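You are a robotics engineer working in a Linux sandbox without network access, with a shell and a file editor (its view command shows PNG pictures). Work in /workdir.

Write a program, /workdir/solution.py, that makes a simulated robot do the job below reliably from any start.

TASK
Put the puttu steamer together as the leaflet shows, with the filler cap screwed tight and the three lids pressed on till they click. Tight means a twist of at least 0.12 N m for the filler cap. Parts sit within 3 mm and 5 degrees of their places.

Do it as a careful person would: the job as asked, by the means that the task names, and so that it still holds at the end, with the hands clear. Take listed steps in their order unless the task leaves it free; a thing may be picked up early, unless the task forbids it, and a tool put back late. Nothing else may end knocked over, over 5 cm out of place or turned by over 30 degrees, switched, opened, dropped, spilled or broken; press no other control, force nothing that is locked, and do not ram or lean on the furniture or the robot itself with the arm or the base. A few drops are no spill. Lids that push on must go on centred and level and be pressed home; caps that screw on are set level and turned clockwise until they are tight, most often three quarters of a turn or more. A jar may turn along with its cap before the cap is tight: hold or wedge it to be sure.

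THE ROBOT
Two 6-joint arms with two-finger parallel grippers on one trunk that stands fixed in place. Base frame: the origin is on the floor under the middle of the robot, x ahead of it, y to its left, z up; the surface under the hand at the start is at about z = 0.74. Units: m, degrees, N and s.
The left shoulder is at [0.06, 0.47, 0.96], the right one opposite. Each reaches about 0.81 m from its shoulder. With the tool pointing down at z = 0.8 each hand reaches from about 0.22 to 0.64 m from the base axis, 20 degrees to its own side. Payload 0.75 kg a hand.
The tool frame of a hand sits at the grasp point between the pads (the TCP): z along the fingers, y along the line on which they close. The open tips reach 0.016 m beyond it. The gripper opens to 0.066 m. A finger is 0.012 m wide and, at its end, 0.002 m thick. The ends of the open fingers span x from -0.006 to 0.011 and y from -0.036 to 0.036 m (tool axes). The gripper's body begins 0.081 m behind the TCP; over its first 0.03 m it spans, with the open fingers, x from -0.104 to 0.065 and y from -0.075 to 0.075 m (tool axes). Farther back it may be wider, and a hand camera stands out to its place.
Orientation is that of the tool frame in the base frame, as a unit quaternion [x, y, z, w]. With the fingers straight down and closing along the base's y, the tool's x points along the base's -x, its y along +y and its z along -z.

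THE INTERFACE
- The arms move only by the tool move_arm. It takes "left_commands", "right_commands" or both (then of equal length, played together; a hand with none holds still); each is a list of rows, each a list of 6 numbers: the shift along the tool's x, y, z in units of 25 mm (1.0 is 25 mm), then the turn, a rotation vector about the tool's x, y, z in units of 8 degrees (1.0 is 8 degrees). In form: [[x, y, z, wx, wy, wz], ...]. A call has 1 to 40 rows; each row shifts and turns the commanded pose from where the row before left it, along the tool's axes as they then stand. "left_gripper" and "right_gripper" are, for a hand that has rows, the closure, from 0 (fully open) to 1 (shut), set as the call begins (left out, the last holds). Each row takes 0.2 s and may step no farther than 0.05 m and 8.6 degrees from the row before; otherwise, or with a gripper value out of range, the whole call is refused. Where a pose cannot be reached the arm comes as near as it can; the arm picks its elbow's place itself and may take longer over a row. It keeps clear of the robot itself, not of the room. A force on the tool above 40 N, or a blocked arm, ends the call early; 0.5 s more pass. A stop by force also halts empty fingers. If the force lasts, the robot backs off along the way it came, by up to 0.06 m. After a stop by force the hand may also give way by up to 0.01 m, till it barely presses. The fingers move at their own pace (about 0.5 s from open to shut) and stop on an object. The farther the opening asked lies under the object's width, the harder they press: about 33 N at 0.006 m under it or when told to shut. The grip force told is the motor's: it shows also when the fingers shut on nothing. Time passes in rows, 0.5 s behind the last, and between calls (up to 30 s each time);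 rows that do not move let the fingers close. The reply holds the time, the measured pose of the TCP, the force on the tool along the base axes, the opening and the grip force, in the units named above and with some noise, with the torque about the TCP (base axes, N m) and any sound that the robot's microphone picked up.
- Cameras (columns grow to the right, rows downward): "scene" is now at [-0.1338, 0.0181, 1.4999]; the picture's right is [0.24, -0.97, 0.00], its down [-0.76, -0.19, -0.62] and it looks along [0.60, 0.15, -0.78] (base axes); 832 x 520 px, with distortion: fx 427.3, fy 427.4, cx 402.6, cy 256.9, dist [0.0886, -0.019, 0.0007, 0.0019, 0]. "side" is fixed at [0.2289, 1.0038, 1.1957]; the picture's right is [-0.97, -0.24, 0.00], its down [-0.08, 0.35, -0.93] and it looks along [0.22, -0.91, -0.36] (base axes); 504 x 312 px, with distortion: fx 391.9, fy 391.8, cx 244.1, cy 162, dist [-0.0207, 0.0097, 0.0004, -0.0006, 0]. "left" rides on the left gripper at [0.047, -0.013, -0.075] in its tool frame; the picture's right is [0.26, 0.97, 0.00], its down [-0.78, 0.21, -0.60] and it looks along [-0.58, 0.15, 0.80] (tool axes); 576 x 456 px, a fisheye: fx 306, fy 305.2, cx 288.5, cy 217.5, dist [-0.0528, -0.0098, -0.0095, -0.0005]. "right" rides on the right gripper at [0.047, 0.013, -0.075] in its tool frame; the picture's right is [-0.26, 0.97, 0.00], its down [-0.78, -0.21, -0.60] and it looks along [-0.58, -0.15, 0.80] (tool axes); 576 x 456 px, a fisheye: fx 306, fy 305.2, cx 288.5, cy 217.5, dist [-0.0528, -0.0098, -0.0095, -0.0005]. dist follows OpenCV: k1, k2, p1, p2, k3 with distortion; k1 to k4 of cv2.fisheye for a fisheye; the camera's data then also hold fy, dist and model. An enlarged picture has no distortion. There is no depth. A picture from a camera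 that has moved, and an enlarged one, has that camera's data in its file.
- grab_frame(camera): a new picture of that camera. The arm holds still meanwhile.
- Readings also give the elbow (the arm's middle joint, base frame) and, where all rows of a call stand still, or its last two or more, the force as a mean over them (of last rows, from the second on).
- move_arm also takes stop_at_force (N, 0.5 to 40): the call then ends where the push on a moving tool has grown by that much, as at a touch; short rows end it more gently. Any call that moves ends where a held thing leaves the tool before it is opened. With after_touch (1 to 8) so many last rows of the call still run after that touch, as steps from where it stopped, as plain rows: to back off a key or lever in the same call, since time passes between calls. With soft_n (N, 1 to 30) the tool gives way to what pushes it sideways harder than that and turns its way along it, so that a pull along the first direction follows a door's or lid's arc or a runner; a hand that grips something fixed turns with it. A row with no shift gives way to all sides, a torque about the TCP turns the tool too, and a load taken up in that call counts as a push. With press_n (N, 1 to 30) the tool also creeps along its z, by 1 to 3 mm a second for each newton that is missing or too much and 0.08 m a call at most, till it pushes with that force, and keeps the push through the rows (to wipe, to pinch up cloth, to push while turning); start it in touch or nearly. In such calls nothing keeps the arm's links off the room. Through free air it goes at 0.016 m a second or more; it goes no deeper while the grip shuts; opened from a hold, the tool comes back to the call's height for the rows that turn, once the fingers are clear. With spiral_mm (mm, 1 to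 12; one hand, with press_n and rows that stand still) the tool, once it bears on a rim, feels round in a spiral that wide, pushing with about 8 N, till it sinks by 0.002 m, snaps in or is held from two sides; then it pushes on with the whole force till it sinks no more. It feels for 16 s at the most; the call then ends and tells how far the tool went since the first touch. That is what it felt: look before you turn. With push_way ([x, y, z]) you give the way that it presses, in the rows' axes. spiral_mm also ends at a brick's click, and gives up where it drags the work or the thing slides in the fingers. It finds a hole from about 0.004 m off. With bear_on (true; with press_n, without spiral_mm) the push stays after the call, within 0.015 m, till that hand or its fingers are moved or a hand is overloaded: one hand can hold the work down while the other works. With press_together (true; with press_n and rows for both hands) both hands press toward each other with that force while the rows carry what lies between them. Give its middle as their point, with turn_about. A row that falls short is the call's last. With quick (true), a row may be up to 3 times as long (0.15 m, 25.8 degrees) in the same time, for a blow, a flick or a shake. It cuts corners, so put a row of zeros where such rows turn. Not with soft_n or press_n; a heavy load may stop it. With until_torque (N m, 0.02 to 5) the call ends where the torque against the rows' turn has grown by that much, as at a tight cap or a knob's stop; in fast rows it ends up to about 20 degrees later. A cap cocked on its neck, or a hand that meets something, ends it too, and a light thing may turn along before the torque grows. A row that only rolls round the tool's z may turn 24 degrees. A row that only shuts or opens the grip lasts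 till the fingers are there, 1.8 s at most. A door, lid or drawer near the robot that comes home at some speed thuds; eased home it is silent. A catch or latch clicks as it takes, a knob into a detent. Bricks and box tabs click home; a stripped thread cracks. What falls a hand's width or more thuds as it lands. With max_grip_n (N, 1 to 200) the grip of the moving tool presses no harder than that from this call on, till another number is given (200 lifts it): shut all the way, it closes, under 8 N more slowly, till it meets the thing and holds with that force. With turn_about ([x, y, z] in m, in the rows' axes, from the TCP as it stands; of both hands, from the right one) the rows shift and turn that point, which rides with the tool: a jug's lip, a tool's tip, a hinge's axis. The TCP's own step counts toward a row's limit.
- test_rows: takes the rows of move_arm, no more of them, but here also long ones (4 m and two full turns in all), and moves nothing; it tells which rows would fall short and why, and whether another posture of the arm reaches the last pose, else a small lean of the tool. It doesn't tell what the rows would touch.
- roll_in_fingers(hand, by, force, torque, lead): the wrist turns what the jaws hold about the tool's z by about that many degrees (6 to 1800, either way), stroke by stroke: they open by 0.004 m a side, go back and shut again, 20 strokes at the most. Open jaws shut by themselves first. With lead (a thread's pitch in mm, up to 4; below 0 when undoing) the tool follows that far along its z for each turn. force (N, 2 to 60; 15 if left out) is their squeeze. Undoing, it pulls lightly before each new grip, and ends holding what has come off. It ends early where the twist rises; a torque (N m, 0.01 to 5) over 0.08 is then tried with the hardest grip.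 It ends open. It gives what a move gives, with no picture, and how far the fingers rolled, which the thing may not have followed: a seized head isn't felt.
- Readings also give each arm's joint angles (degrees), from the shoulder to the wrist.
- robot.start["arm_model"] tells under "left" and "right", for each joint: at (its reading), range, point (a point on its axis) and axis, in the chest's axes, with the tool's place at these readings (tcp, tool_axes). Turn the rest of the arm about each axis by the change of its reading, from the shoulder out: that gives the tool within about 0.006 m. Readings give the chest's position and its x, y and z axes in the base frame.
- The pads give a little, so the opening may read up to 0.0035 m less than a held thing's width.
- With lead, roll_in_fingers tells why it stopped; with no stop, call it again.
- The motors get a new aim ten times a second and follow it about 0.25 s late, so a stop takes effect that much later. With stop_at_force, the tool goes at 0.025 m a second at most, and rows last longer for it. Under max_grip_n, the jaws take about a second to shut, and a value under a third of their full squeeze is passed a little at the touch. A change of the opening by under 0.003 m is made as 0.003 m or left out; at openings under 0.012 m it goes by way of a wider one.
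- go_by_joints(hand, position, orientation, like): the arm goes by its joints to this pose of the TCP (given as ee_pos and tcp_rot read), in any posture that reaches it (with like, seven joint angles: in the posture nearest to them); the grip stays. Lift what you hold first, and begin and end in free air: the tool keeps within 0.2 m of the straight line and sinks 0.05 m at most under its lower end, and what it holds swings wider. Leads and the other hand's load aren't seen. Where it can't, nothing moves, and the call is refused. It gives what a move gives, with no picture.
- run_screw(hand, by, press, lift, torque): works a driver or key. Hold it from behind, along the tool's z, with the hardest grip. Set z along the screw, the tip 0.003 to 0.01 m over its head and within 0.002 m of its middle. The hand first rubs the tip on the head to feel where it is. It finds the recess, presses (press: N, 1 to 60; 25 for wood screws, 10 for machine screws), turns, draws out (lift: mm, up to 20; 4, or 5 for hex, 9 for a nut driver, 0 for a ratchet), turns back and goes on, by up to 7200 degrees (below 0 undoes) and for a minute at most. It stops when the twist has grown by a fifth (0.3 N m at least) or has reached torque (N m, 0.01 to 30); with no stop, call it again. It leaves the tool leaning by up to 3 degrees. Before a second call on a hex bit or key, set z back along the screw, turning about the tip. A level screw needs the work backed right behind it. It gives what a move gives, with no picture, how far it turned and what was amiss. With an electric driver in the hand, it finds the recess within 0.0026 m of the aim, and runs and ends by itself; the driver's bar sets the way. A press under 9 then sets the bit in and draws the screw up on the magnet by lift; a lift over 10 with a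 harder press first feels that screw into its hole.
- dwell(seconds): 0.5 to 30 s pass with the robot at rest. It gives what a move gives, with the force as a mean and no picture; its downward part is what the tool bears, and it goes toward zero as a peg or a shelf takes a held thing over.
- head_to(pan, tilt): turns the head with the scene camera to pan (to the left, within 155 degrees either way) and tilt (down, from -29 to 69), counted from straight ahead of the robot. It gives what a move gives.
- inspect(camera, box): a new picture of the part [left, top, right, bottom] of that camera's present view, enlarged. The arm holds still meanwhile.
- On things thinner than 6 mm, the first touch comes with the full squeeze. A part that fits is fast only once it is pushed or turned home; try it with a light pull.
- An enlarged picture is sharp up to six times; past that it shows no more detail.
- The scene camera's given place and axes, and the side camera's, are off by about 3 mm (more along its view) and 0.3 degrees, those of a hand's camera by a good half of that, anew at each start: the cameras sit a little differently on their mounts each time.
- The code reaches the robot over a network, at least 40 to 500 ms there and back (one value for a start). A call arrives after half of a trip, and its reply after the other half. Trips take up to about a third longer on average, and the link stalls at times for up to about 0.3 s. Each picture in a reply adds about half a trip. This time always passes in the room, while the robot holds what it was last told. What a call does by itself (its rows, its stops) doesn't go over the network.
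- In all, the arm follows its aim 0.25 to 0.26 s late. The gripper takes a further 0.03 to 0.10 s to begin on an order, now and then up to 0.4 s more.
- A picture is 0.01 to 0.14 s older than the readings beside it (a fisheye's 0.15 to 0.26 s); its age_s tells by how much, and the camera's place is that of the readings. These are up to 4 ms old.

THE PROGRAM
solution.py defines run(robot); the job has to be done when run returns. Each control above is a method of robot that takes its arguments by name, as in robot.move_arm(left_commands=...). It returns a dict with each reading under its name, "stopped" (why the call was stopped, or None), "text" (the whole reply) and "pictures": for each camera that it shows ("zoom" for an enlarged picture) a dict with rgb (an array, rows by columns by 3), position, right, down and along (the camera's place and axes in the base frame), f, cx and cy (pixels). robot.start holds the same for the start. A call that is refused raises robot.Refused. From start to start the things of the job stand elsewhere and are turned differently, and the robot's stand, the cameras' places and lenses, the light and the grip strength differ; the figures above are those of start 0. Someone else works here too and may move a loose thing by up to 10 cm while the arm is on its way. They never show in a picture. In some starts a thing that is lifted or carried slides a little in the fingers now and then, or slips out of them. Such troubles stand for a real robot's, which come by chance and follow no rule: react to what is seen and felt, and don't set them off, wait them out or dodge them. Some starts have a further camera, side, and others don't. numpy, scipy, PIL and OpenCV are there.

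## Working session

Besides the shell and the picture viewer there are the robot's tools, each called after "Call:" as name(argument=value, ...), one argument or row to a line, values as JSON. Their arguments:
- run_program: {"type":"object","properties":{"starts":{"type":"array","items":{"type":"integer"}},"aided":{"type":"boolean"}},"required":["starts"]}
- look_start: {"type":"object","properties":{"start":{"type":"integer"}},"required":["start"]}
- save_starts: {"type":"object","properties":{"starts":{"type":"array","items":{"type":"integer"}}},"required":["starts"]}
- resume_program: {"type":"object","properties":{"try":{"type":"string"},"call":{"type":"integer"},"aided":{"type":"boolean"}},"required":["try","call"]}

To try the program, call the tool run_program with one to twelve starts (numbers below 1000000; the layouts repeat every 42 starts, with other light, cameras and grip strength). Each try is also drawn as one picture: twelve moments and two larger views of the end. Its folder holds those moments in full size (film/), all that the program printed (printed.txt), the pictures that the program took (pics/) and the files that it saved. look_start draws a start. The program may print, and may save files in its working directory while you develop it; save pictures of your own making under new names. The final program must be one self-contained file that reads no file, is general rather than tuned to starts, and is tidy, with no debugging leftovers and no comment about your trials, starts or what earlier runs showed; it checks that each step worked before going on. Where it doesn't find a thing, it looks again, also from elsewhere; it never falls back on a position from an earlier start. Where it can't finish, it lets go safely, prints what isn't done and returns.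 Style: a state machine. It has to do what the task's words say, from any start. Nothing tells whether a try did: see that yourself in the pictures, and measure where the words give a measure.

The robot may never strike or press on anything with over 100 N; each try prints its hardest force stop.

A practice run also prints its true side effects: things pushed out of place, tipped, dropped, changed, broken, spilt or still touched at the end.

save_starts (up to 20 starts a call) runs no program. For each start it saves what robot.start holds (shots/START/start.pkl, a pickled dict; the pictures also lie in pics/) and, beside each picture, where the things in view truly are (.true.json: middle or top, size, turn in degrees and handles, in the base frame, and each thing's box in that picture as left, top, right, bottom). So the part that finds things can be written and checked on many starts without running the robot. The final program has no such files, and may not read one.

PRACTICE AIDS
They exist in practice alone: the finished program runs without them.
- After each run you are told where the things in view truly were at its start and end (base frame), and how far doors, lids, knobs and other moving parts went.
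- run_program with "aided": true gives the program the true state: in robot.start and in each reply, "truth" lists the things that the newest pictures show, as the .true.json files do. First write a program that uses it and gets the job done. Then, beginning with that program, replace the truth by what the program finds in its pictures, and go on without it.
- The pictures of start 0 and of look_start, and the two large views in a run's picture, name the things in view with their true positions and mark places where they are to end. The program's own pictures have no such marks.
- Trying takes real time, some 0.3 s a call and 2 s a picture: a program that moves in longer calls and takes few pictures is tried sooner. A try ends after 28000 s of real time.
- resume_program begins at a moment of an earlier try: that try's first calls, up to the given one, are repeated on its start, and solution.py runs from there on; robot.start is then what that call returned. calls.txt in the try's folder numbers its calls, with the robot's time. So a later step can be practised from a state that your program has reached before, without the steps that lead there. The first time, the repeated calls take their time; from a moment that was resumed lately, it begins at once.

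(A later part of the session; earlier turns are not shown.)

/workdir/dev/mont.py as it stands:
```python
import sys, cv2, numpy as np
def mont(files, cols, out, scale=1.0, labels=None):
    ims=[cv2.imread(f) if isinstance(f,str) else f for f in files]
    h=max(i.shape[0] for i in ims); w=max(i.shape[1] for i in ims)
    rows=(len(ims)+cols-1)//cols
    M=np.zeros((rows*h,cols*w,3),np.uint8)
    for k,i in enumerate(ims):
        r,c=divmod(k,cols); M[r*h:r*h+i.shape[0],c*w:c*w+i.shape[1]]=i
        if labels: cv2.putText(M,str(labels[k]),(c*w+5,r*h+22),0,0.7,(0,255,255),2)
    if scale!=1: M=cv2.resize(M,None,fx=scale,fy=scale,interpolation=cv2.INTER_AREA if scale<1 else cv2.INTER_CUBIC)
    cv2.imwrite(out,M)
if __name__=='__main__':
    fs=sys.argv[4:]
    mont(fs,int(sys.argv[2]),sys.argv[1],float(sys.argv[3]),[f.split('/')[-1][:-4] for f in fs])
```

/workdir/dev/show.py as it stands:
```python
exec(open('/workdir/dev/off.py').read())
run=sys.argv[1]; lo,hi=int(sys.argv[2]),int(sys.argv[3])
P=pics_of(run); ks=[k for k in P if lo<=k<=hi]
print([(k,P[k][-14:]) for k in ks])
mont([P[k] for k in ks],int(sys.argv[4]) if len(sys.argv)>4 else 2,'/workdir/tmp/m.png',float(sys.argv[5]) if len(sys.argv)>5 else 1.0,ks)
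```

```bash
cd /workdir; cat src/60_plan.py
```

```text
# ---------------------------------------------------------------- planning grips and ways

# How each part is held: that point along the finger lies at that height on the part, with the tips no lower than
# floor (mm); the opening before and the force; the leans of the tool to choose from, best first (degrees; below 0
# the camera is on the upper side, from where it sees down through the part).
Grip = namedtuple("Grip", "pad height floor width opening force leans")
GRIPS = {
    "plate": Grip(4, 27, 13, 18, 34, 40, (0, 10, -10, 20, -20)),
    "cap": Grip(8, 9.5, 2, 25.8, 42, 30, (0, -15, 15, 30, -30)),
    "ring": Grip(14, 6.9, 1.2, 5.7, 18, 200, (0, -10, 10, -20, 20, 30, -30)),
    "tube": Grip(0, 126, 100, 50, 66, 25, (-30, -38, -22, -46, 20, 30, 40, 50)),
    "sleeve": Grip(2, 28, 12, 59.6, 66, 15, (-30, -22, -38, -46, 20, 30, 40, 50)),
    "sieve": Grip(5, 118, 100, 10.8, 32, 25, (-30, -38, -46, -54, 30, 40, 50, 60)),
    "lid": Grip(8, 21, 11.5, 15.8, 34, 40, (-20, -30, 10, 20, 30, -40, 40, 50)),
}
# What fits closely is hooked on: held askew with its low side beyond the rim, drawn against that and then swung down.
# For each stage: its height over the rim, its shift toward the high side (mm) and its tilt (degrees).
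HOOKS = {
    "ring": [(14, -4.5, 22), (3, -4.5, 22), (2, 1.0, 22), (-4.8, 1.0, 2)],
    "sleeve": [(16, -5, 22), (4.5, -5, 22), (4.5, 4, 22), (-8, 4, 3), (-14, 0, 0)],
    "lid": [(16, -5, 22), (4.5, -5, 22), (4.5, 3, 22), (-4, 3, 0), (-4, 0, 0)],
}
HOVER = 0.03
RING_WALL = 25.1
Seat = namedtuple("Seat", "holder offset stroke spare within yaws")
Way = namedtuple("Way", "cost hold yaw q short")
ANY_YAW = np.radians(np.arange(0, 360, 10))


def hold_for(kind, lean):
    """The part's pose in the tool's frame when it is held with that lean."""
    grip, lean = GRIPS[kind], np.radians(lean)
    height = max(grip.height, grip.floor + (16 - grip.pad) * np.cos(lean) + 6 * abs(np.sin(lean)))
    aside = {"cap": (0, 0), "ring": (2, -RING_WALL)}.get(kind, (2, 0))  # the cap on the wrist's axis, the soft ring by its wall
    return pose(np.r_[aside, grip.pad] * MM) @ inverse(pose(UP * height * MM, spin(1, np.pi - lean)))


def fallen(part):
    return part.kind != "ring" and part.axis[2] < 0.7


def hung(part):
    """Whether it is a ring that lies round a nozzle, or so on the plate that the fingers can't come along its axis."""
    return part.kind == "ring" and isinstance(part.parent, Part) \
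        and (part.snagged or norm((apply(part.parent.T, NOZZLES * MM) - part.middle)[:, :2]).min() < 0.012)


def presented(part):
    """The pose in which the fingers take a part, and the turns about its axis to choose from."""
    if part.axis[2] > 0.98 or not hung(part):
        return part.T, ANY_YAW
    high = unit(-part.axis * (1, 1, 0))  # a hung ring is taken by its high side, and the pinch levels it
    tilt = 0.14 * (high @ unit(part.parent.pos - part.pos) > 0.2)  # away from the cap
    rot = turn(tilt * np.cross(high, UP)) @ np.column_stack([np.cross(high, UP), high, UP])
    pinched = part.middle + RING_WALL * MM * swing(UP, part.axis) @ high
    pinched[2] = max(pinched[2] - 0.002, part.parent.at(NOZZLE_TOP - 0.6 + 10 * tilt)[2])
    return pose(pinched - rot @ (0, RING_WALL, HEIGHT["ring"] / 2) * MM, rot), np.radians([0, 8, -8, 16, -16])


def holds_for(part):
    """The holds to choose from, best first. A fallen part is taken from its side, wherever it can be reached."""
    if fallen(part) and part.kind == "sieve":  # its knob lies so low that only the very tips get round it
        return [shifted(hold_for("sieve", side * lean), 7.5 * MM * UP) for lean in (74, 86, 62) for side in (-1, 1)]
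    if fallen(part):
        return [hold_for(part.kind, side * lean) @ pose(UP * lower * HEIGHT[part.kind] * MM)
                for lean in (50, 66, 82) for lower in (0.16, 0, 0.4) for side in (-1, 1)]
    return [hold_for(part.kind, lean) for lean in GRIPS[part.kind].leans]


def parted(kind, less=0):
    """The opening at which the fingers let go of a part."""
    return min(OPEN, (GRIPS[kind].width + (24 if kind == "ring" else 10) - less) * MM)


def bare(hold):
    """How much of a held part stands out below the fingertips (mm)."""
    return apply(inverse(hold), FINGERTIPS)[2] / MM


def strain(q):
    """A cost for postures near a limit or a singularity; infinite for those that won't do."""
    degrees = np.degrees(q)
    cost = (np.maximum(40 - degrees[..., 2], 0) / 15) ** 2 + (np.maximum(30 - degrees[..., 4], 0) / 12) ** 2 \
        + (degrees[..., 3] / 40) ** 2 + abs(degrees[..., 5]) / 2000 + (np.maximum(abs(degrees[..., 5]) - 160, 0) / 12) ** 2
    return np.where(within_range(q, 5) & (degrees[..., 2] > 15) & (degrees[..., 4] > 10), cost, np.inf)


class Planner:
    def __init__(self, scene):
        self.scene, self.failed = scene, []

    def distance(self, points, parts, most=0.03):
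        """For each set of points, how near it comes to the parts."""
        least = np.full(len(points), most)
        low, high = points.min((0, 1)), points.max((0, 1))
        for part in parts:
            middle, reach = part.middle, part.extent + most
            if norm(middle - np.clip(middle, low, high)) < reach:
                close = ((points - middle) ** 2).sum(-1) < reach ** 2
                if close.any():
                    np.minimum.at(least, np.nonzero(close)[0], part.distance(points[close]))
        return least

    def clearance(self, arm, q, gap, held=None, hold=None, met=()):
        """At each posture, how near the arm and what it holds come to other things, and the hand to what is to be met."""
        tools = arm.tool(q)
        places = arm.chain(q + arm.play(q))[0]
        forearm = places[:, 3, None] + np.linspace(0, 1, 12)[:, None] * (places[:, 2] - places[:, 3])[:, None]
        hand = apply(tools, np.vstack([finger_points(one) for one in np.atleast_1d(gap)] + [BODY_POINTS]))
        load = [apply(tools @ hold, SKIN[held.kind])] if held else []
        parts = [part for part in self.scene.parts if part is not held]
        others, touched = [part for part in parts if part not in met], [part for part in parts if part in met]
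        ground = min([self.scene.board.pos[2]] + [part.skin[:, 2].min() for part in touched])
        wide = [self.distance(points, others) for points in [hand] + load] + [self.distance(forearm, parts, 0.08) - 0.045]
        if not met:
            wide += [points[..., 2].min(1) - ground for points in [hand] + load]
        return np.min(wide, 0), np.minimum(self.distance(hand, touched), hand[..., 2].min(1) - ground + 0.002)

    def ways(self, arm, target, hold, yaws, heights, check, tries=7):
        """The best few ways to have a part, held so, at the target and at the heights above it."""
        tools = target @ pose(rot=spin(2, yaws)) @ inverse(hold)
        q = arm.solve(shifted(tools[:, None], heights[:, None] * UP))
        costs = strain(q).max(1) + np.where(abs(np.diff(q, axis=1)).max((1, 2)) < 1, 0, np.inf)
        for failed in self.failed:
            costs += 1.5 * (abs(q[:, -1] - failed).max(1) < 0.25)
        found, order = [], np.argsort(costs)
        for k in np.r_[order[::3], order[1::3], order[2::3]] if hold[2, 2] < -0.99 else order:
            if np.isfinite(costs[k]) and sum(way.cost < costs[k] + 1 for way in found) < tries:
                cost, short = check(q[k])
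                if np.isfinite(cost):
                    found.append(Way(costs[k] + cost, hold, yaws[k], q[k], short))
        return sorted(found, key=lambda way: way.cost)

    def ways_to_take(self, arm, part, hold):
        met, leeway = (part.stack + self.scene.all("cap"), 0.001) if hung(part) else (part.stack, 0)
        among_nozzles = part.kind in ("ring", "lid") and part.parent in self.scene.all("plate") and not hung(part)

        def check(q):
            wide, close = self.clearance(arm, q, GRIPS[part.kind].opening * MM, met=met)
            room = min(wide.min(), close.min()) if among_nozzles else wide.min()
            return (crowding(room) if wide.min() > 0.004 and close.min() > -leeway else np.inf), 0.0

        target, yaws = presented(part)
        return self.ways(arm, target, hold, yaws, np.array([0, 0.3, 0.6, 1]) * hover(target @ inverse(hold), part.top), check)

    def met_at(self, seat):
        """What bears a seat, and what is already on its axis."""
        bearers, at = getattr(seat.holder, "stack", [seat.holder]), seat_pose(seat)[:3, 3]
        return bearers + [part for part in self.scene.parts if norm((part.pos - at)[:2]) < 0.01]

    def hooking(self, arm, part, hold, seat, tool, margin):
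        """The cost and the tool's poses of the best way to hook a part on, from where the tool holds it level on the rim."""
        level, best = tool @ hold, (np.inf, None)
        inward = unit((arm.shoulder - level[:3, 3]) * (1, 1, 0))
        for high in [unit(tool[:3, 1] * (1, 1, 0))] if part.kind == "ring" else [inward, -inward]:
            tools = np.array([pose(level[:3, 3] + (max(up, -0.2 - bare(hold)) * UP + aside * high) * MM,
                                   turn(np.radians(tilt) * np.cross(high, UP)) @ level[:3, :3])
                              for up, aside, tilt in HOOKS[part.kind]]) @ inverse(hold)
            q = arm.solve(tools)
            if within_range(q, 1 + 4 * margin).all() and abs(q - arm.solve(tool)).max() < 0.9:
                wide = self.clearance(arm, q, GRIPS[part.kind].width * MM, part, hold, self.met_at(seat))[0].min()
                cost = min(strain(q).max(), 50) + crowding(wide)
                if wide > 0.001 + 0.003 * margin and cost < best[0]:
                    best = cost, tools
        return best

    def ways_to_seat(self, arm, part, hold, seat):
        heights = np.r_[np.arange(0, seat.stroke, 0.006 if seat.spare else 0.012), seat.stroke + np.array([0, 0.9]) * HOVER]
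        if part.kind == "ring" and seat.spare:
            heights = heights[-2:]
        met, hooked = self.met_at(seat), part.kind in HOOKS and seat.holder is not self.scene.board

        def check(q):
            wide, close = self.clearance(arm, q, parted(part.kind, 4), part, hold, met)
            stop = np.nonzero((wide < 0.004) | (close < {"sieve": 0.0025, "ring": -0.002}.get(part.kind, 0.0005)))[0].max(initial=-1) + 1
            if stop == len(heights) or heights[stop] > seat.spare:
                return np.inf, 0.0
            tool = arm.tool(q[0])
            if not within_range(arm.solve(shifted(tool, UP * hover(tool, apply(tool @ hold, UP * HEIGHT[part.kind] * MM)[2]))), 3):
                return np.inf, 0.0
            hooking = self.hooking(arm, part, hold, seat, arm.tool(q[-2]), 1)[0] if hooked else 0
            return crowding(wide[stop:]).mean() + (heights[stop] - heights[0]) / 0.012 + 0.3 * hooking, heights[stop]

        return self.ways(arm, seat_pose(seat), hold, seat.yaws, heights, check)

    def transfer(self, arm, part, seat):
        """The best pair of ways to take the part and to seat it, with their cost; None if there is none."""
        best = None
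        for rank, hold in enumerate(holds_for(part)):
            if best and best[0] < 0.5 * rank + 1:
                break
            takes = self.ways_to_take(arm, part, hold)
            seats = takes and self.ways_to_seat(arm, part, hold, seat._replace(yaws=ANY_YAW))
            for take, put in itertools.product(takes, seats):
                askew = abs(wrapped(put.yaw - take.yaw - seat.yaws)).min()
                cost = 0.5 * rank + take.cost + put.cost + ((take.q[0, 5] - put.q[0, 5]) / 2) ** 2 + (askew / 0.15) ** 2
                if not best or cost < best[0]:
                    best = cost, take, put
        return best

    def viewpoints(self, arm, target, distances):
        """Postures from which a hand's camera looks down at a point."""
        def check(q):
            room = self.clearance(arm, q, OPEN)[0].min()
            return (crowding(room) if room > 0.015 else np.inf), 0.0

        for distance, lean in itertools.product(distances, np.radians([0, -20, 20, 40])):
            ways = self.ways(arm, pose(target), pose((-0.02, 0, distance), spin(1, np.pi - lean)), ANY_YAW, np.array([0, 0.01]), check)
            if ways:
                return [way.q[0] for way in ways]
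        return []

    def route(self, arm, goal):
        """Postures that lead from the present one to the goal, well clear of everything, and the room at any posture."""
        hold = arm.load and inverse(arm.T) @ arm.load.T
        gaps = arm.gap if arm.load else (arm.gap, OPEN * (1 - arm.closure))  # the fingers may move on the way

        def room(q):
            return self.clearance(arm, q, gaps, arm.load, hold)[0]

        ends = np.array([arm.q, goal])
        rooms, tips = room(ends), arm.tool(ends)[:, :3, 3]

        def toll(q):
            tools, left = arm.tool(q), room(q)
            allowed = np.minimum((rooms - 0.002 + 0.06 * norm(tools[:, None, :3, 3] - tips)).min(1), 0.018)
            upright = not arm.load or (tools @ hold)[:, 2, 2] > min(0.8, arm.load.axis[2] - 0.15)
            return np.where(upright & (left >= allowed), 1 + crowding(left - 0.01), np.inf)

        def detours(q, rises, sides):
            shifts = [spin(2, q[0]) @ (-back, aside, up) for up in rises for back in (0, 0.05, 0.11, 0.19) for aside in sides]
            found = arm.solve(shifted(arm.tool(q), np.array(shifts)))
            return found[np.isfinite(strain(found)) & (abs(found - q).max(1) < 1.8)]

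        for sides in ((0,), (0, 0.04, -0.04, 0.1, -0.1)):
            nodes = np.vstack([ends] + [detours(q, (0.005, 0.025, 0.05, 0.09, 0.15, 0.23), sides) for q in ends]
                              + [detours(ends.mean(0), (0.08, 0.16, 0.24), sides)])
            way = cheapest_way(nodes[np.isfinite(toll(nodes)) | (np.arange(len(nodes)) < 2)], toll)
            if way is not None:
                return way, room
        raise Trouble(f"no free way for the {arm.name} arm")


def cheapest_way(nodes, toll):
    """The cheapest way from the first posture to the second by way of the others; toll is a length's cost at a posture."""
    lengths = norm((nodes[:, None] - nodes) * (0.55, 0.55, 0.4, 0.15, 0.25, 0.1)) + 1e-6
    extra = 0.01 * (np.minimum(toll(nodes), 10) - 1)
    costs, checked = 1.1 * lengths + 0.06 + extra + extra[:, None], set()
    for _ in range(600):
        before = dijkstra(costs, indices=1, return_predecessors=True)[1]
        if before[0] < 0:
            break
        route = [0]
        while route[-1] != 1:
            route.append(before[route[-1]])
        unchecked = set(zip(route, route[1:])) - checked
        if not unchecked:
            return nodes[route[1:]]
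        for i, j in unchecked:
            shares = (1 - np.cos(np.linspace(0, np.pi, 5 + int(lengths[i, j] / 0.012)))) / 2
            tolls = toll(nodes[i] + shares[:, None] * (nodes[j] - nodes[i]))
            costs[i, j] = costs[j, i] = 0.06 + lengths[i, j] * np.diff(shares) @ (tolls[1:] + tolls[:-1]) / 2
            checked |= {(i, j), (j, i)}
    return None


def hover(tool, top):
    """How far a tool has to rise from its grip for the fingertips to be well above that height."""
    return max(1.2 * HOVER, top + 0.04 - tool[2, 3])


def crowding(room):
    return (np.maximum(0.02 - room, 0) / 0.008) ** 2


def seat_pose(seat):
    return seat.holder.T @ pose(np.asarray(seat.offset) * MM)
```

```bash
cd /workdir; cat src/40_arm.py
```

```text
# ---------------------------------------------------------------- the arms

UPPER_ARM, FOREARM, HAND = 0.30594, 0.3, 0.1998
ELBOW_BEND = np.radians(11.31)
JOINT_RANGE = np.radians([[-175, 175], [-92.7, 81.3], [-9.3, 166.7], [-175, 175], [-105, 126], [-175, 175]])
OPEN = 0.066
BRISK = 0.2  # m/s; faster moves need quick rows
CAMERA_ON_LEFT_HAND = pose((0.0471, -0.0128, -0.0745), spin(2, np.radians(-14.83)) @ spin(1, np.radians(-36.65)) @ spin(2, np.pi / 2))
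STIFFNESS = np.array([63.0, 370.0, 330.0, 15.0, 55.0, 15.0])  # N m per radian
FRICTION = np.radians([0.14, 0.68, 0.38, 0.15, 0.24, 0.14])  # how far a moving joint trails its aim
LOADED = np.radians([0.0, 0.066, 0.0, 0.0, 0.0, 0.0])  # and how much farther per N m of weight beyond 8
SAG = np.radians([0.0, 0.112, 0.02, 0.78, 0.42, 0.0])  # how far it hangs under its aim, per N m of weight
DROOP = np.radians([0.0, 0.0, 0.22, 0.0, 0.05, 0.0])  # and with no weight
CREEP = np.array([5.0, 22.0, 20.0])  # s in which the first three joints creep up to an aim within their friction

# A finger's sections (z, x range, range of y beyond the pad) and the boxes of the gripper's body, mm in tool axes.
FINGER = np.array([(16, -4, 8, 0, 2), (-15, -14, 18, 3.5, 13), (-42, -23, 27, 7, 23), (-55, -25, 35, 8.5, 26), (-80, -22, 24, 9, 26)])
FINGERTIPS = np.array([2, 0, 16]) * MM
BODY = [((-33, 33), (-75, 75), (-125, -81)), ((-35, 35), (-50, 50), (-215, -125)),
        ((25, 67), (-33, 33), (-115, -72)), ((-104, -25), (-30, 30), (-140, -83))]


def finger_pieces(gap):
    """The corners of convex pieces that make up the two fingers, in the tool's frame."""
    sections = [np.array([(x * MM, side * (gap / 2 + y * MM), z * MM) for x in (x0, x1) for y in (y0, y1)])
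                for side in (1, -1) for z, x0, x1, y0, y1 in FINGER]
    return [np.linspace(sections[k], sections[k + 1], 7) for k in range(len(sections) - 1) if k != len(FINGER) - 1]


def finger_points(gap):
    corners = np.concatenate(finger_pieces(gap))
    return np.concatenate([corners, (corners[:, :2] + corners[:, 2:]) / 2], 1).reshape(-1, 3)


def box_points(box):
    grid = np.stack(np.meshgrid(*(np.linspace(low, high, (high - low) // 15 + 2) for low, high in box)), -1).reshape(-1, 3)
    return grid[((grid == grid.min(0)) | (grid == grid.max(0))).any(1)] * MM


BODY_POINTS = np.vstack([box_points(box) for box in BODY])


class Arm:
    """One arm. Its angles q are those that the motors read; T is where the tool truly is thought to be."""

    def __init__(self, robot, belief, name):
        self.robot, self.belief, self.name = robot, belief, name
        self.side = 1 if name == "left" else -1
        self.shoulder = np.round(np.add(robot.start["arm_model"][name]["point"][1], robot.start["chest position"]), 3)
        self.slot = belief.slot(13)
        belief.cov[self.slot, self.slot] = np.diag(np.r_[np.radians([1.2, 0.8, 0.8, 2.5, 1.2, 2.5, 0.04, 0.06, 0.4, 0.6]), [0.5 * MM] * 3] ** 2)
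        self.read(robot.start)
        self.aim = self.q.copy()
        self.bias, self.closure, self.sure = -DROOP, 0.0, False
        self.load, self.parked, self.heard = None, False, ""
        mirror = np.diag([1, self.side, 1, 1]) @ CAMERA_ON_LEFT_HAND @ np.diag([self.side, 1, 1, 1])
        self.camera = Frame(belief)
        self.camera.put(self, self.T @ mirror, spread(1.5, 0.2))

    # -- geometry

    def chain(self, q):
        """For true angles: each joint's place and axis, and the tool's pose."""
        place, rot, places, axes = self.shoulder + 0 * q[..., :3], np.eye(3), [], []
        for k, (axis, length) in enumerate(zip((2, 1, 1, 2, 1, 2), (0, UPPER_ARM, FOREARM, 0, 0, HAND))):
            rot = rot @ spin(axis, q[..., k])
            places.append(place)
            axes.append(rot[..., axis])
            place = place + length * rot[..., 2]
        return np.stack(places, -2), np.stack(axes, -2), pose(place, rot)

    def angles(self, T):
        """The true angles for tool poses, with the elbow up; NaN where the arm is too short."""
        wrist = T[..., :3, 3] - HAND * T[..., :3, 2] - self.shoulder
        way, span = np.arctan2(wrist[..., 1], wrist[..., 0]), norm(wrist)
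        cosine = (span ** 2 - UPPER_ARM ** 2 - FOREARM ** 2) / (2 * UPPER_ARM * FOREARM)
        elbow = np.arccos(np.where(abs(cosine) < 1, cosine, np.nan))
        lean = np.arccos(wrist[..., 2] / span) - np.arctan2(FOREARM * np.sin(elbow), UPPER_ARM + FOREARM * np.cos(elbow))
        rest = np.swapaxes(spin(2, way) @ spin(1, lean + elbow), -1, -2) @ T[..., :3, :3]
        return np.stack([way, lean, elbow, np.arctan2(rest[..., 1, 2], rest[..., 0, 2]),
                         np.arccos(np.clip(rest[..., 2, 2], -1, 1)), np.arctan2(rest[..., 2, 1], -rest[..., 2, 0])], -1)

    def jacobian(self, q):
        places, axes, T = self.chain(q)
        return np.hstack([np.cross(axes, T[:3, 3] - places), axes]).T

    def weight_torques(self, q):
        places, axes, T = self.chain(q)
        masses = ((places[..., 2, :], 0.9, 1), (places[..., 3, :], 1.0, 2), (T[..., :3, 3] - 0.12 * T[..., :3, 2], 0.9, 4))
        return sum((np.cross(at[..., None, :] - places, -9.8 * mass * UP) * axes).sum(-1) * (np.arange(6) <= last)
                   for at, mass, last in masses)

    def play(self, q):
        """By how much the true angles differ from those that are read."""
        error = self.belief.x[self.slot]
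        return error[:6] + self.weight_torques(q) * np.r_[0, error[6:10], 0]

    def tool(self, q):
        return shifted(self.chain(q + self.play(q))[2], self.belief.x[self.slot][10:])

    def solve(self, T):
        """The readings at which the tool truly is at T."""
        true = self.angles(shifted(T, -self.belief.x[self.slot][10:]))
        return true - self.play(true - self.play(true))

    @property
    def T(self):
        key = self.q.tobytes() + self.belief.x[self.slot].tobytes()
        if key != self.known[0]:
            self.known = key, self.tool(self.q)
        return self.known[1]

    @property
    def pos(self):
        return self.T[:3, 3]

    def slope(self):
        jacobian, out = self.jacobian(self.q + self.play(self.q)), np.zeros((6, len(self.belief.x)))
        out[:, self.slot] = np.hstack([jacobian, (jacobian * self.weight_torques(self.q))[:, 1:5], np.eye(6, 3)])
        return out

    # -- motion

    def read(self, reply):
        mine = {key[len(self.name) + 1:]: value for key, value in reply.items() if key.startswith(self.name + "_")}
        q = np.radians(np.delete(mine["joint angles"], 2)) * (-self.side, 1, 1, -self.side, 1, -self.side)
        q[1:3] += ELBOW_BEND, -ELBOW_BEND
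        told = pose(mine["ee_pos"], Rotation.from_quat(mine["tcp_rot"]).as_matrix())
        weighted = self.jacobian(q).T * (25, 25, 25, 1, 1, 1)
        self.q = q + np.linalg.solve(weighted @ self.jacobian(q) + np.eye(6), weighted @ twist_between(self.chain(q)[2], told))
        self.joints, self.gap = list(mine["joint angles"]), mine["finger_gap"]
        self.force, self.torque = np.array(mine["contact_force"]), np.array(mine["ft_torque"])
        self.known = None, None

    def call(self, control, **arguments):
        reply = getattr(self.robot, control)(**arguments)
        self.read(reply)
        self.heard += str(reply.get("heard", ""))
        self.belief.cov[self.slot, self.slot] += np.diag(np.r_[np.radians([0.006] * 3 + [0.012] * 3), [0] * 4, [0.05 * MM] * 3] ** 2)
        return reply

    def take_over(self):
        """In free air: make sure of the pose that the motors aim at, which rows only change relatively."""
        self.aim = self.q + self.hang(self.q)
        T = self.chain(self.aim)[2]
        self.call("go_by_joints", hand=self.name, position=T[:3, 3].tolist(),
                  orientation=Rotation.from_matrix(T[:3, :3]).as_quat().tolist(), like=self.joints)
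        self.sure = True

    def send(self, aims, **options):
        """Give the motors these angles, one set a row."""
        options[self.name + "_gripper"] = self.closure
        aims = np.vstack([np.linspace(self.aim, aims[0], 2 + int(abs(aims[0] - self.aim)[:5].sum() / 0.07))[1:-1], aims])
        for first in range(0, len(aims), 40):
            poses = self.chain(np.vstack([self.aim, aims[first:first + 40]]))[2]
            steps = [inverse(before) @ after for before, after in zip(poses, poses[1:])]
            options[self.name + "_commands"] = [np.r_[step[:3, 3] / 0.025, np.degrees(rotvec(step[:3, :3])) / 8].tolist()
                                                for step in steps]
            reply = self.call("move_arm", **options)
            before, self.aim = self.aim, np.array(aims[first:first + 40][-1])
            if reply["stopped"] and "until_torque" in options:
                self.aim, self.sure = np.r_[before[:5], self.q[5] + self.torque[2] / STIFFNESS[5]], False
                break
            if reply["stopped"]:
                self.aim, self.sure = self.q + self.hang(self.q), False
                raise Trouble(f"the {self.name} arm was stopped: {reply['stopped']}")
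        return reply

    def hang(self, q):
        """The lead at which no joint is strained."""
        return self.bias - SAG * self.weight_torques(q)

    def friction(self, q):
        return FRICTION + LOADED * (abs(self.weight_torques(q)) - 8)

    def pressing(self, q, force):
        """The aim at which the tool, held up at the posture q, pushes straight down with that force."""
        lead = -force * self.jacobian(q)[2] / STIFFNESS
        return q + self.hang(q) + lead + np.clip(4 * lead, -FRICTION, FRICTION)

    def relax(self):
        self.send([self.q + self.hang(self.q)] * 2)

    def roll_to(self, angle, pace, **options):
        """Turn the last joint alone to that angle, by pace degrees a row."""
        goal = np.r_[self.aim[:5], np.radians(angle)]
        rows = int(np.ceil(abs(angle - np.degrees(self.aim[5])) / pace))
        return self.send(np.vstack([np.linspace(self.aim, goal, rows + 1)[1:], goal]), **options)

    def dip(self, angle):
        """Sink by the shoulder alone, which strays less than a move of all joints."""
        start, lead = self.q + self.hang(self.q), np.eye(6)[1] * self.friction(self.q)
        goal = start + np.eye(6)[1] * angle
        self.send(np.vstack([np.linspace(start + lead, goal + lead, 5), goal + lead, goal + lead, goal]))

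    def paced(self, path, speed, room):
        """Postures along a path, one a row, that start and end gently and are slow where there is little room."""
        fine = np.vstack([np.linspace(a, b, 12 + int(abs(b - a).max() / 0.02))[:-1] for a, b in zip(path, path[1:])] + [path[-1]])
        poses = self.chain(fine)[2]
        turned = np.arccos(np.clip(((poses[1:, :3, :3] * poses[:-1, :3, :3]).sum((1, 2)) - 1) / 2, -1, 1))
        rows = np.maximum(norm(np.diff(poses[:, :3, 3], axis=0)) / (0.2 * speed), turned / (0.33 if speed > BRISK else min(0.12, 2.5 * speed)))
        if room:
            rows /= np.clip(minimum_filter1d(room(fine[1:]), 7) / 0.03, 0.45, 1) ** 2
        clock = np.r_[0, np.cumsum(rows + 1e-9)]
        count = np.arange(1, np.ceil(clock[-1] + 1.2) + 1)
        times = np.cumsum(np.minimum(1, 0.45 * np.minimum(count, count[::-1])))
        return np.column_stack([np.interp(times * clock[-1] / times[-1], clock, joint) for joint in fine.T])

    def follow(self, legs, speed, free=True, room=None):
        """Go along these legs of readings, leading each joint by its friction, and come to rest unstrained."""
        path = self.q[None]
        for leg in legs:
            path = np.vstack([path, self.paced(np.vstack([path[-1], leg]), speed, room)])
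        steps = np.diff(path, axis=0)
        way = np.sign(steps) * (np.ptp(path, axis=0) > 0.4 * FRICTION.min())
        aims = path[1:] + self.hang(path[1:]) + way * self.friction(path[1:])
        first = np.linspace(self.aim, aims[0] - steps[0], 2 + int(abs(aims[0] - steps[0] - self.aim).max() / 0.03))[1:]
        self.send(np.vstack([first, aims, aims[-1], aims[-1], path[-1] + self.hang(path[-1])]), quick=speed > BRISK)
        note("followed", speed, free, *np.degrees([path[-1], path[-1] - self.q, steps.sum(0), steps[-1], aims[-1] - self.q, self.bias]))
        if abs(path[-1] - self.q).max() > 0.15:
            self.take_over()
            raise Trouble(f"the {self.name} arm didn't get where it was sent")
        if free:
            moved = abs(steps[-3:].sum(0)) > 1.5 * FRICTION
            self.bias += 0.25 * moved * np.clip(path[-1] - self.q, -0.01, 0.01)

    def legs(self, *goals):
        """Legs of readings that take the tool straight from here to each of these poses in turn; None if it can't."""
        legs = []
        for start, goal in zip((self.T,) + goals, goals):
            twist = twist_between(start, goal)
            shares = np.linspace(0, 1, 2 + int(norm(twist[:3]) / 0.01 + norm(twist[3:]) / 0.05))[1:]
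            legs.append(self.solve(np.array([pose(start[:3, 3] + s * twist[:3], turn(s * twist[3:]) @ start[:3, :3]) for s in shares])))
        path = np.vstack([self.q] + legs)
        smooth = abs(np.diff(path, axis=0)).max() < 0.5 and path[1:, 4].min() > min(0.14, self.q[4])  # the wrist must not flip
        return legs if smooth and within_range(path[1:], 0.5).all() else None

    def go_straight(self, goals, speed, free=True):
        legs = self.legs(*goals)
        if not legs:
            raise Trouble(f"the {self.name} arm doesn't reach there")
        self.follow(legs, speed, free)

    def settle(self, point, goal, across, along):
        """Bring a point of the tool's frame that near to the goal, across and in height."""
        boost, friction, leeway = np.ones(3), self.friction(self.q)[:3], np.array([across, across, along])
        for _ in range(8):
            now, before = apply(self.T, point), self.q[:3]
            miss = (goal - now) / leeway
            if norm(miss) < 1 or boost.max() > 1.75:  # there, or held up by something
                break
            slope = carried(self.jacobian(self.q), now - self.pos)[:3, :3] / leeway[:, None]
            step = np.linalg.pinv(slope * (1, 0, 1)) @ miss  # the shoulder only moves by jumps, so do without it if that will do
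            if norm(slope @ step - miss) > 0.7:
                step = np.linalg.solve(slope, miss)
            jump = abs(step) > FRICTION[:3] * (0.5, 0.05, 0.5)
            lead = np.where(jump, step + np.sign(step) * friction * boost, 0.85 * np.clip(step * CREEP / 2, -friction, friction))
            rest = self.q + self.hang(self.q)
            self.send([rest + np.pad(lead, (0, 3))] * (4 if jump.any() else 11) + [rest + np.pad(step, (0, 3))])
            note("settle", miss * leeway / MM, np.degrees(step), np.degrees(lead), np.degrees(self.q[:3] - before))
            boost = np.where(jump & ((self.q[:3] - before) * step < 0.4 * step ** 2), boost + 0.25, 1)

    def pause(self, rows, **options):
        return self.send([self.aim] * rows, **options)

    def set_opening(self, gap):
        """The fingers go there during the next move."""
        self.closure = float(np.clip(1 - gap / OPEN, 0, 1))

    def open_to(self, gap):
        self.set_opening(gap)
        self.pause(1)

    def shut(self, force):
        self.closure, self.heard = 1.0, ""
        self.pause(5 if force < 8 else 2, max_grip_n=force)


def within_range(q, margin):
    return ((q > JOINT_RANGE[:, 0] + np.radians(margin)) & (q < JOINT_RANGE[:, 1] - np.radians(margin))).all(-1)
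```

```bash
cd /workdir; ls runs/041_start125/ov | awk -F_ '$1+0>=380 && $1+0<=405' ; python3 dev/show.py 041_start125 380 403 2 1.0
```

```text
0380_0a.jpg
0388_0a.jpg
0388_0b.jpg
0388_0d.jpg
0388_1a.jpg
0388_1b.jpg
0388_1d.jpg
0403_0a.jpg
0403_0b.jpg
0403_0d.jpg
0403_1a.jpg
0403_1b.jpg
0403_1d.jpg
[(380, 's/431_left.png'), (387, 's/438_left.png'), (388, 's/439_zoom.png'), (402, 's/454_left.png'), (403, 's/455_zoom.png')]
```

View /workdir/tmp/m.png

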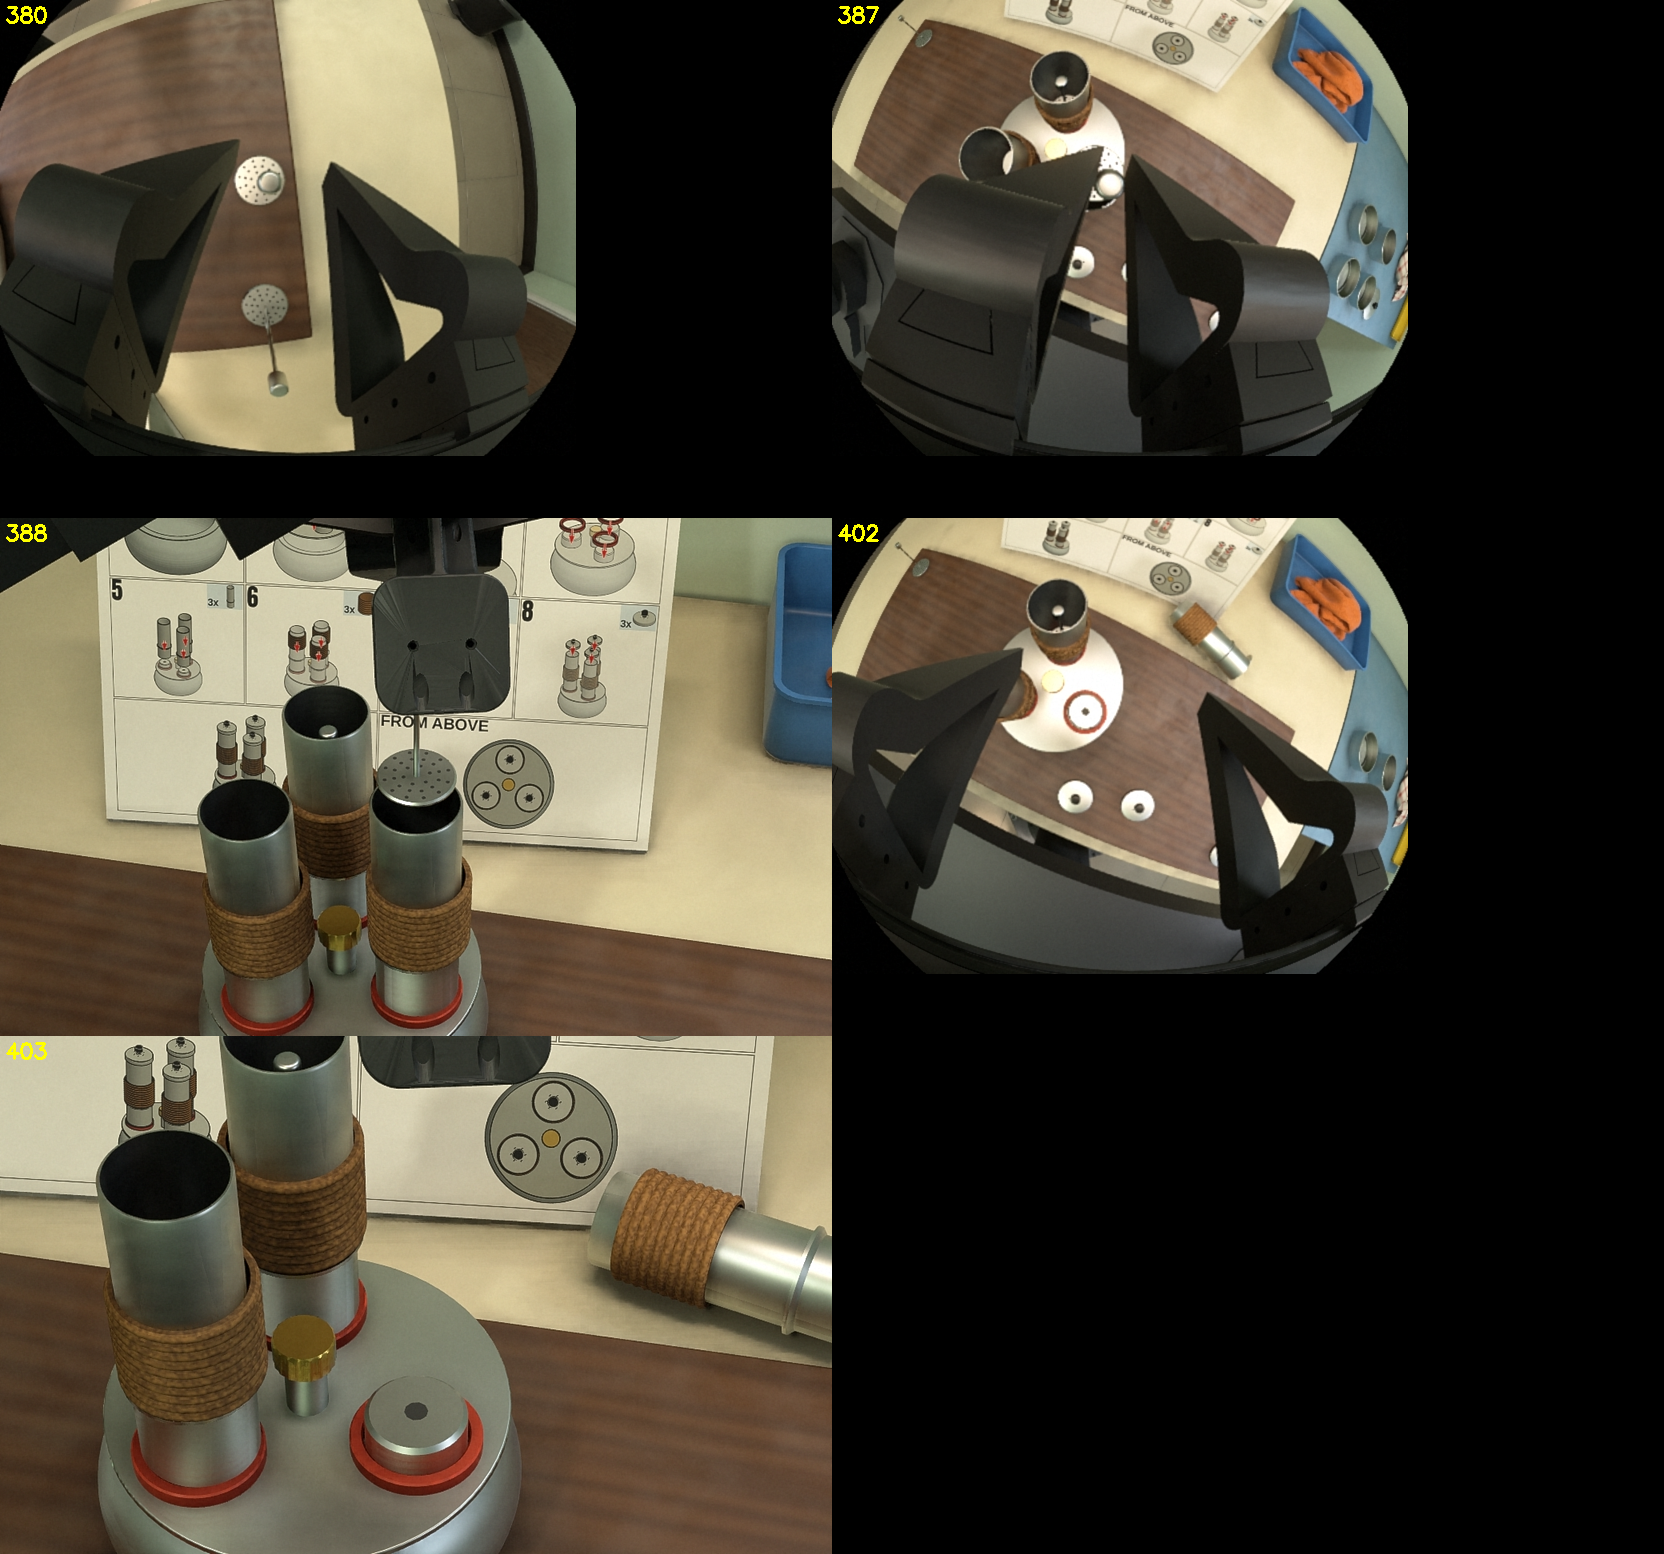

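```bash
cd /workdir; python3 - <<'E'
import cv2,numpy as np,sys
sys.path.insert(0,'dev')
from mont import mont
d='runs/041_start125/'
a=cv2.imread(d+'ov/0388_0d.jpg'); b=cv2.imread(d+'ov/0388_1d.jpg'); c=cv2.imread(d+'ov/0388_0a.jpg'); e=cv2.imread(d+'ov/0388_1a.jpg')
print(a.shape,b.shape)
z=lambda im,x0,y0,w,h,s: cv2.resize(im[y0:y0+h,x0:x0+w],None,fx=s,fy=s,interpolation=cv2.INTER_CUBIC)
ra=cv2.imread(d+'pics/438_left.png'); rb=cv2.imread(d+'pics/439_zoom.png')
sa=a.shape[1]/576; sb=b.shape[1]/832
mont([z(a,int(210*sa),int(120*sa),int(120*sa),int(110*sa),6/sa),z(ra,210,120,120,110,6),z(b,int(340*sb),int(170*sb),int(160*sb),int(165*sb),4/sb),z(rb,340,170,160,165,4)],2,'tmp/m.png')
E
```

```text
(456, 576, 3) (518, 832, 3)
```

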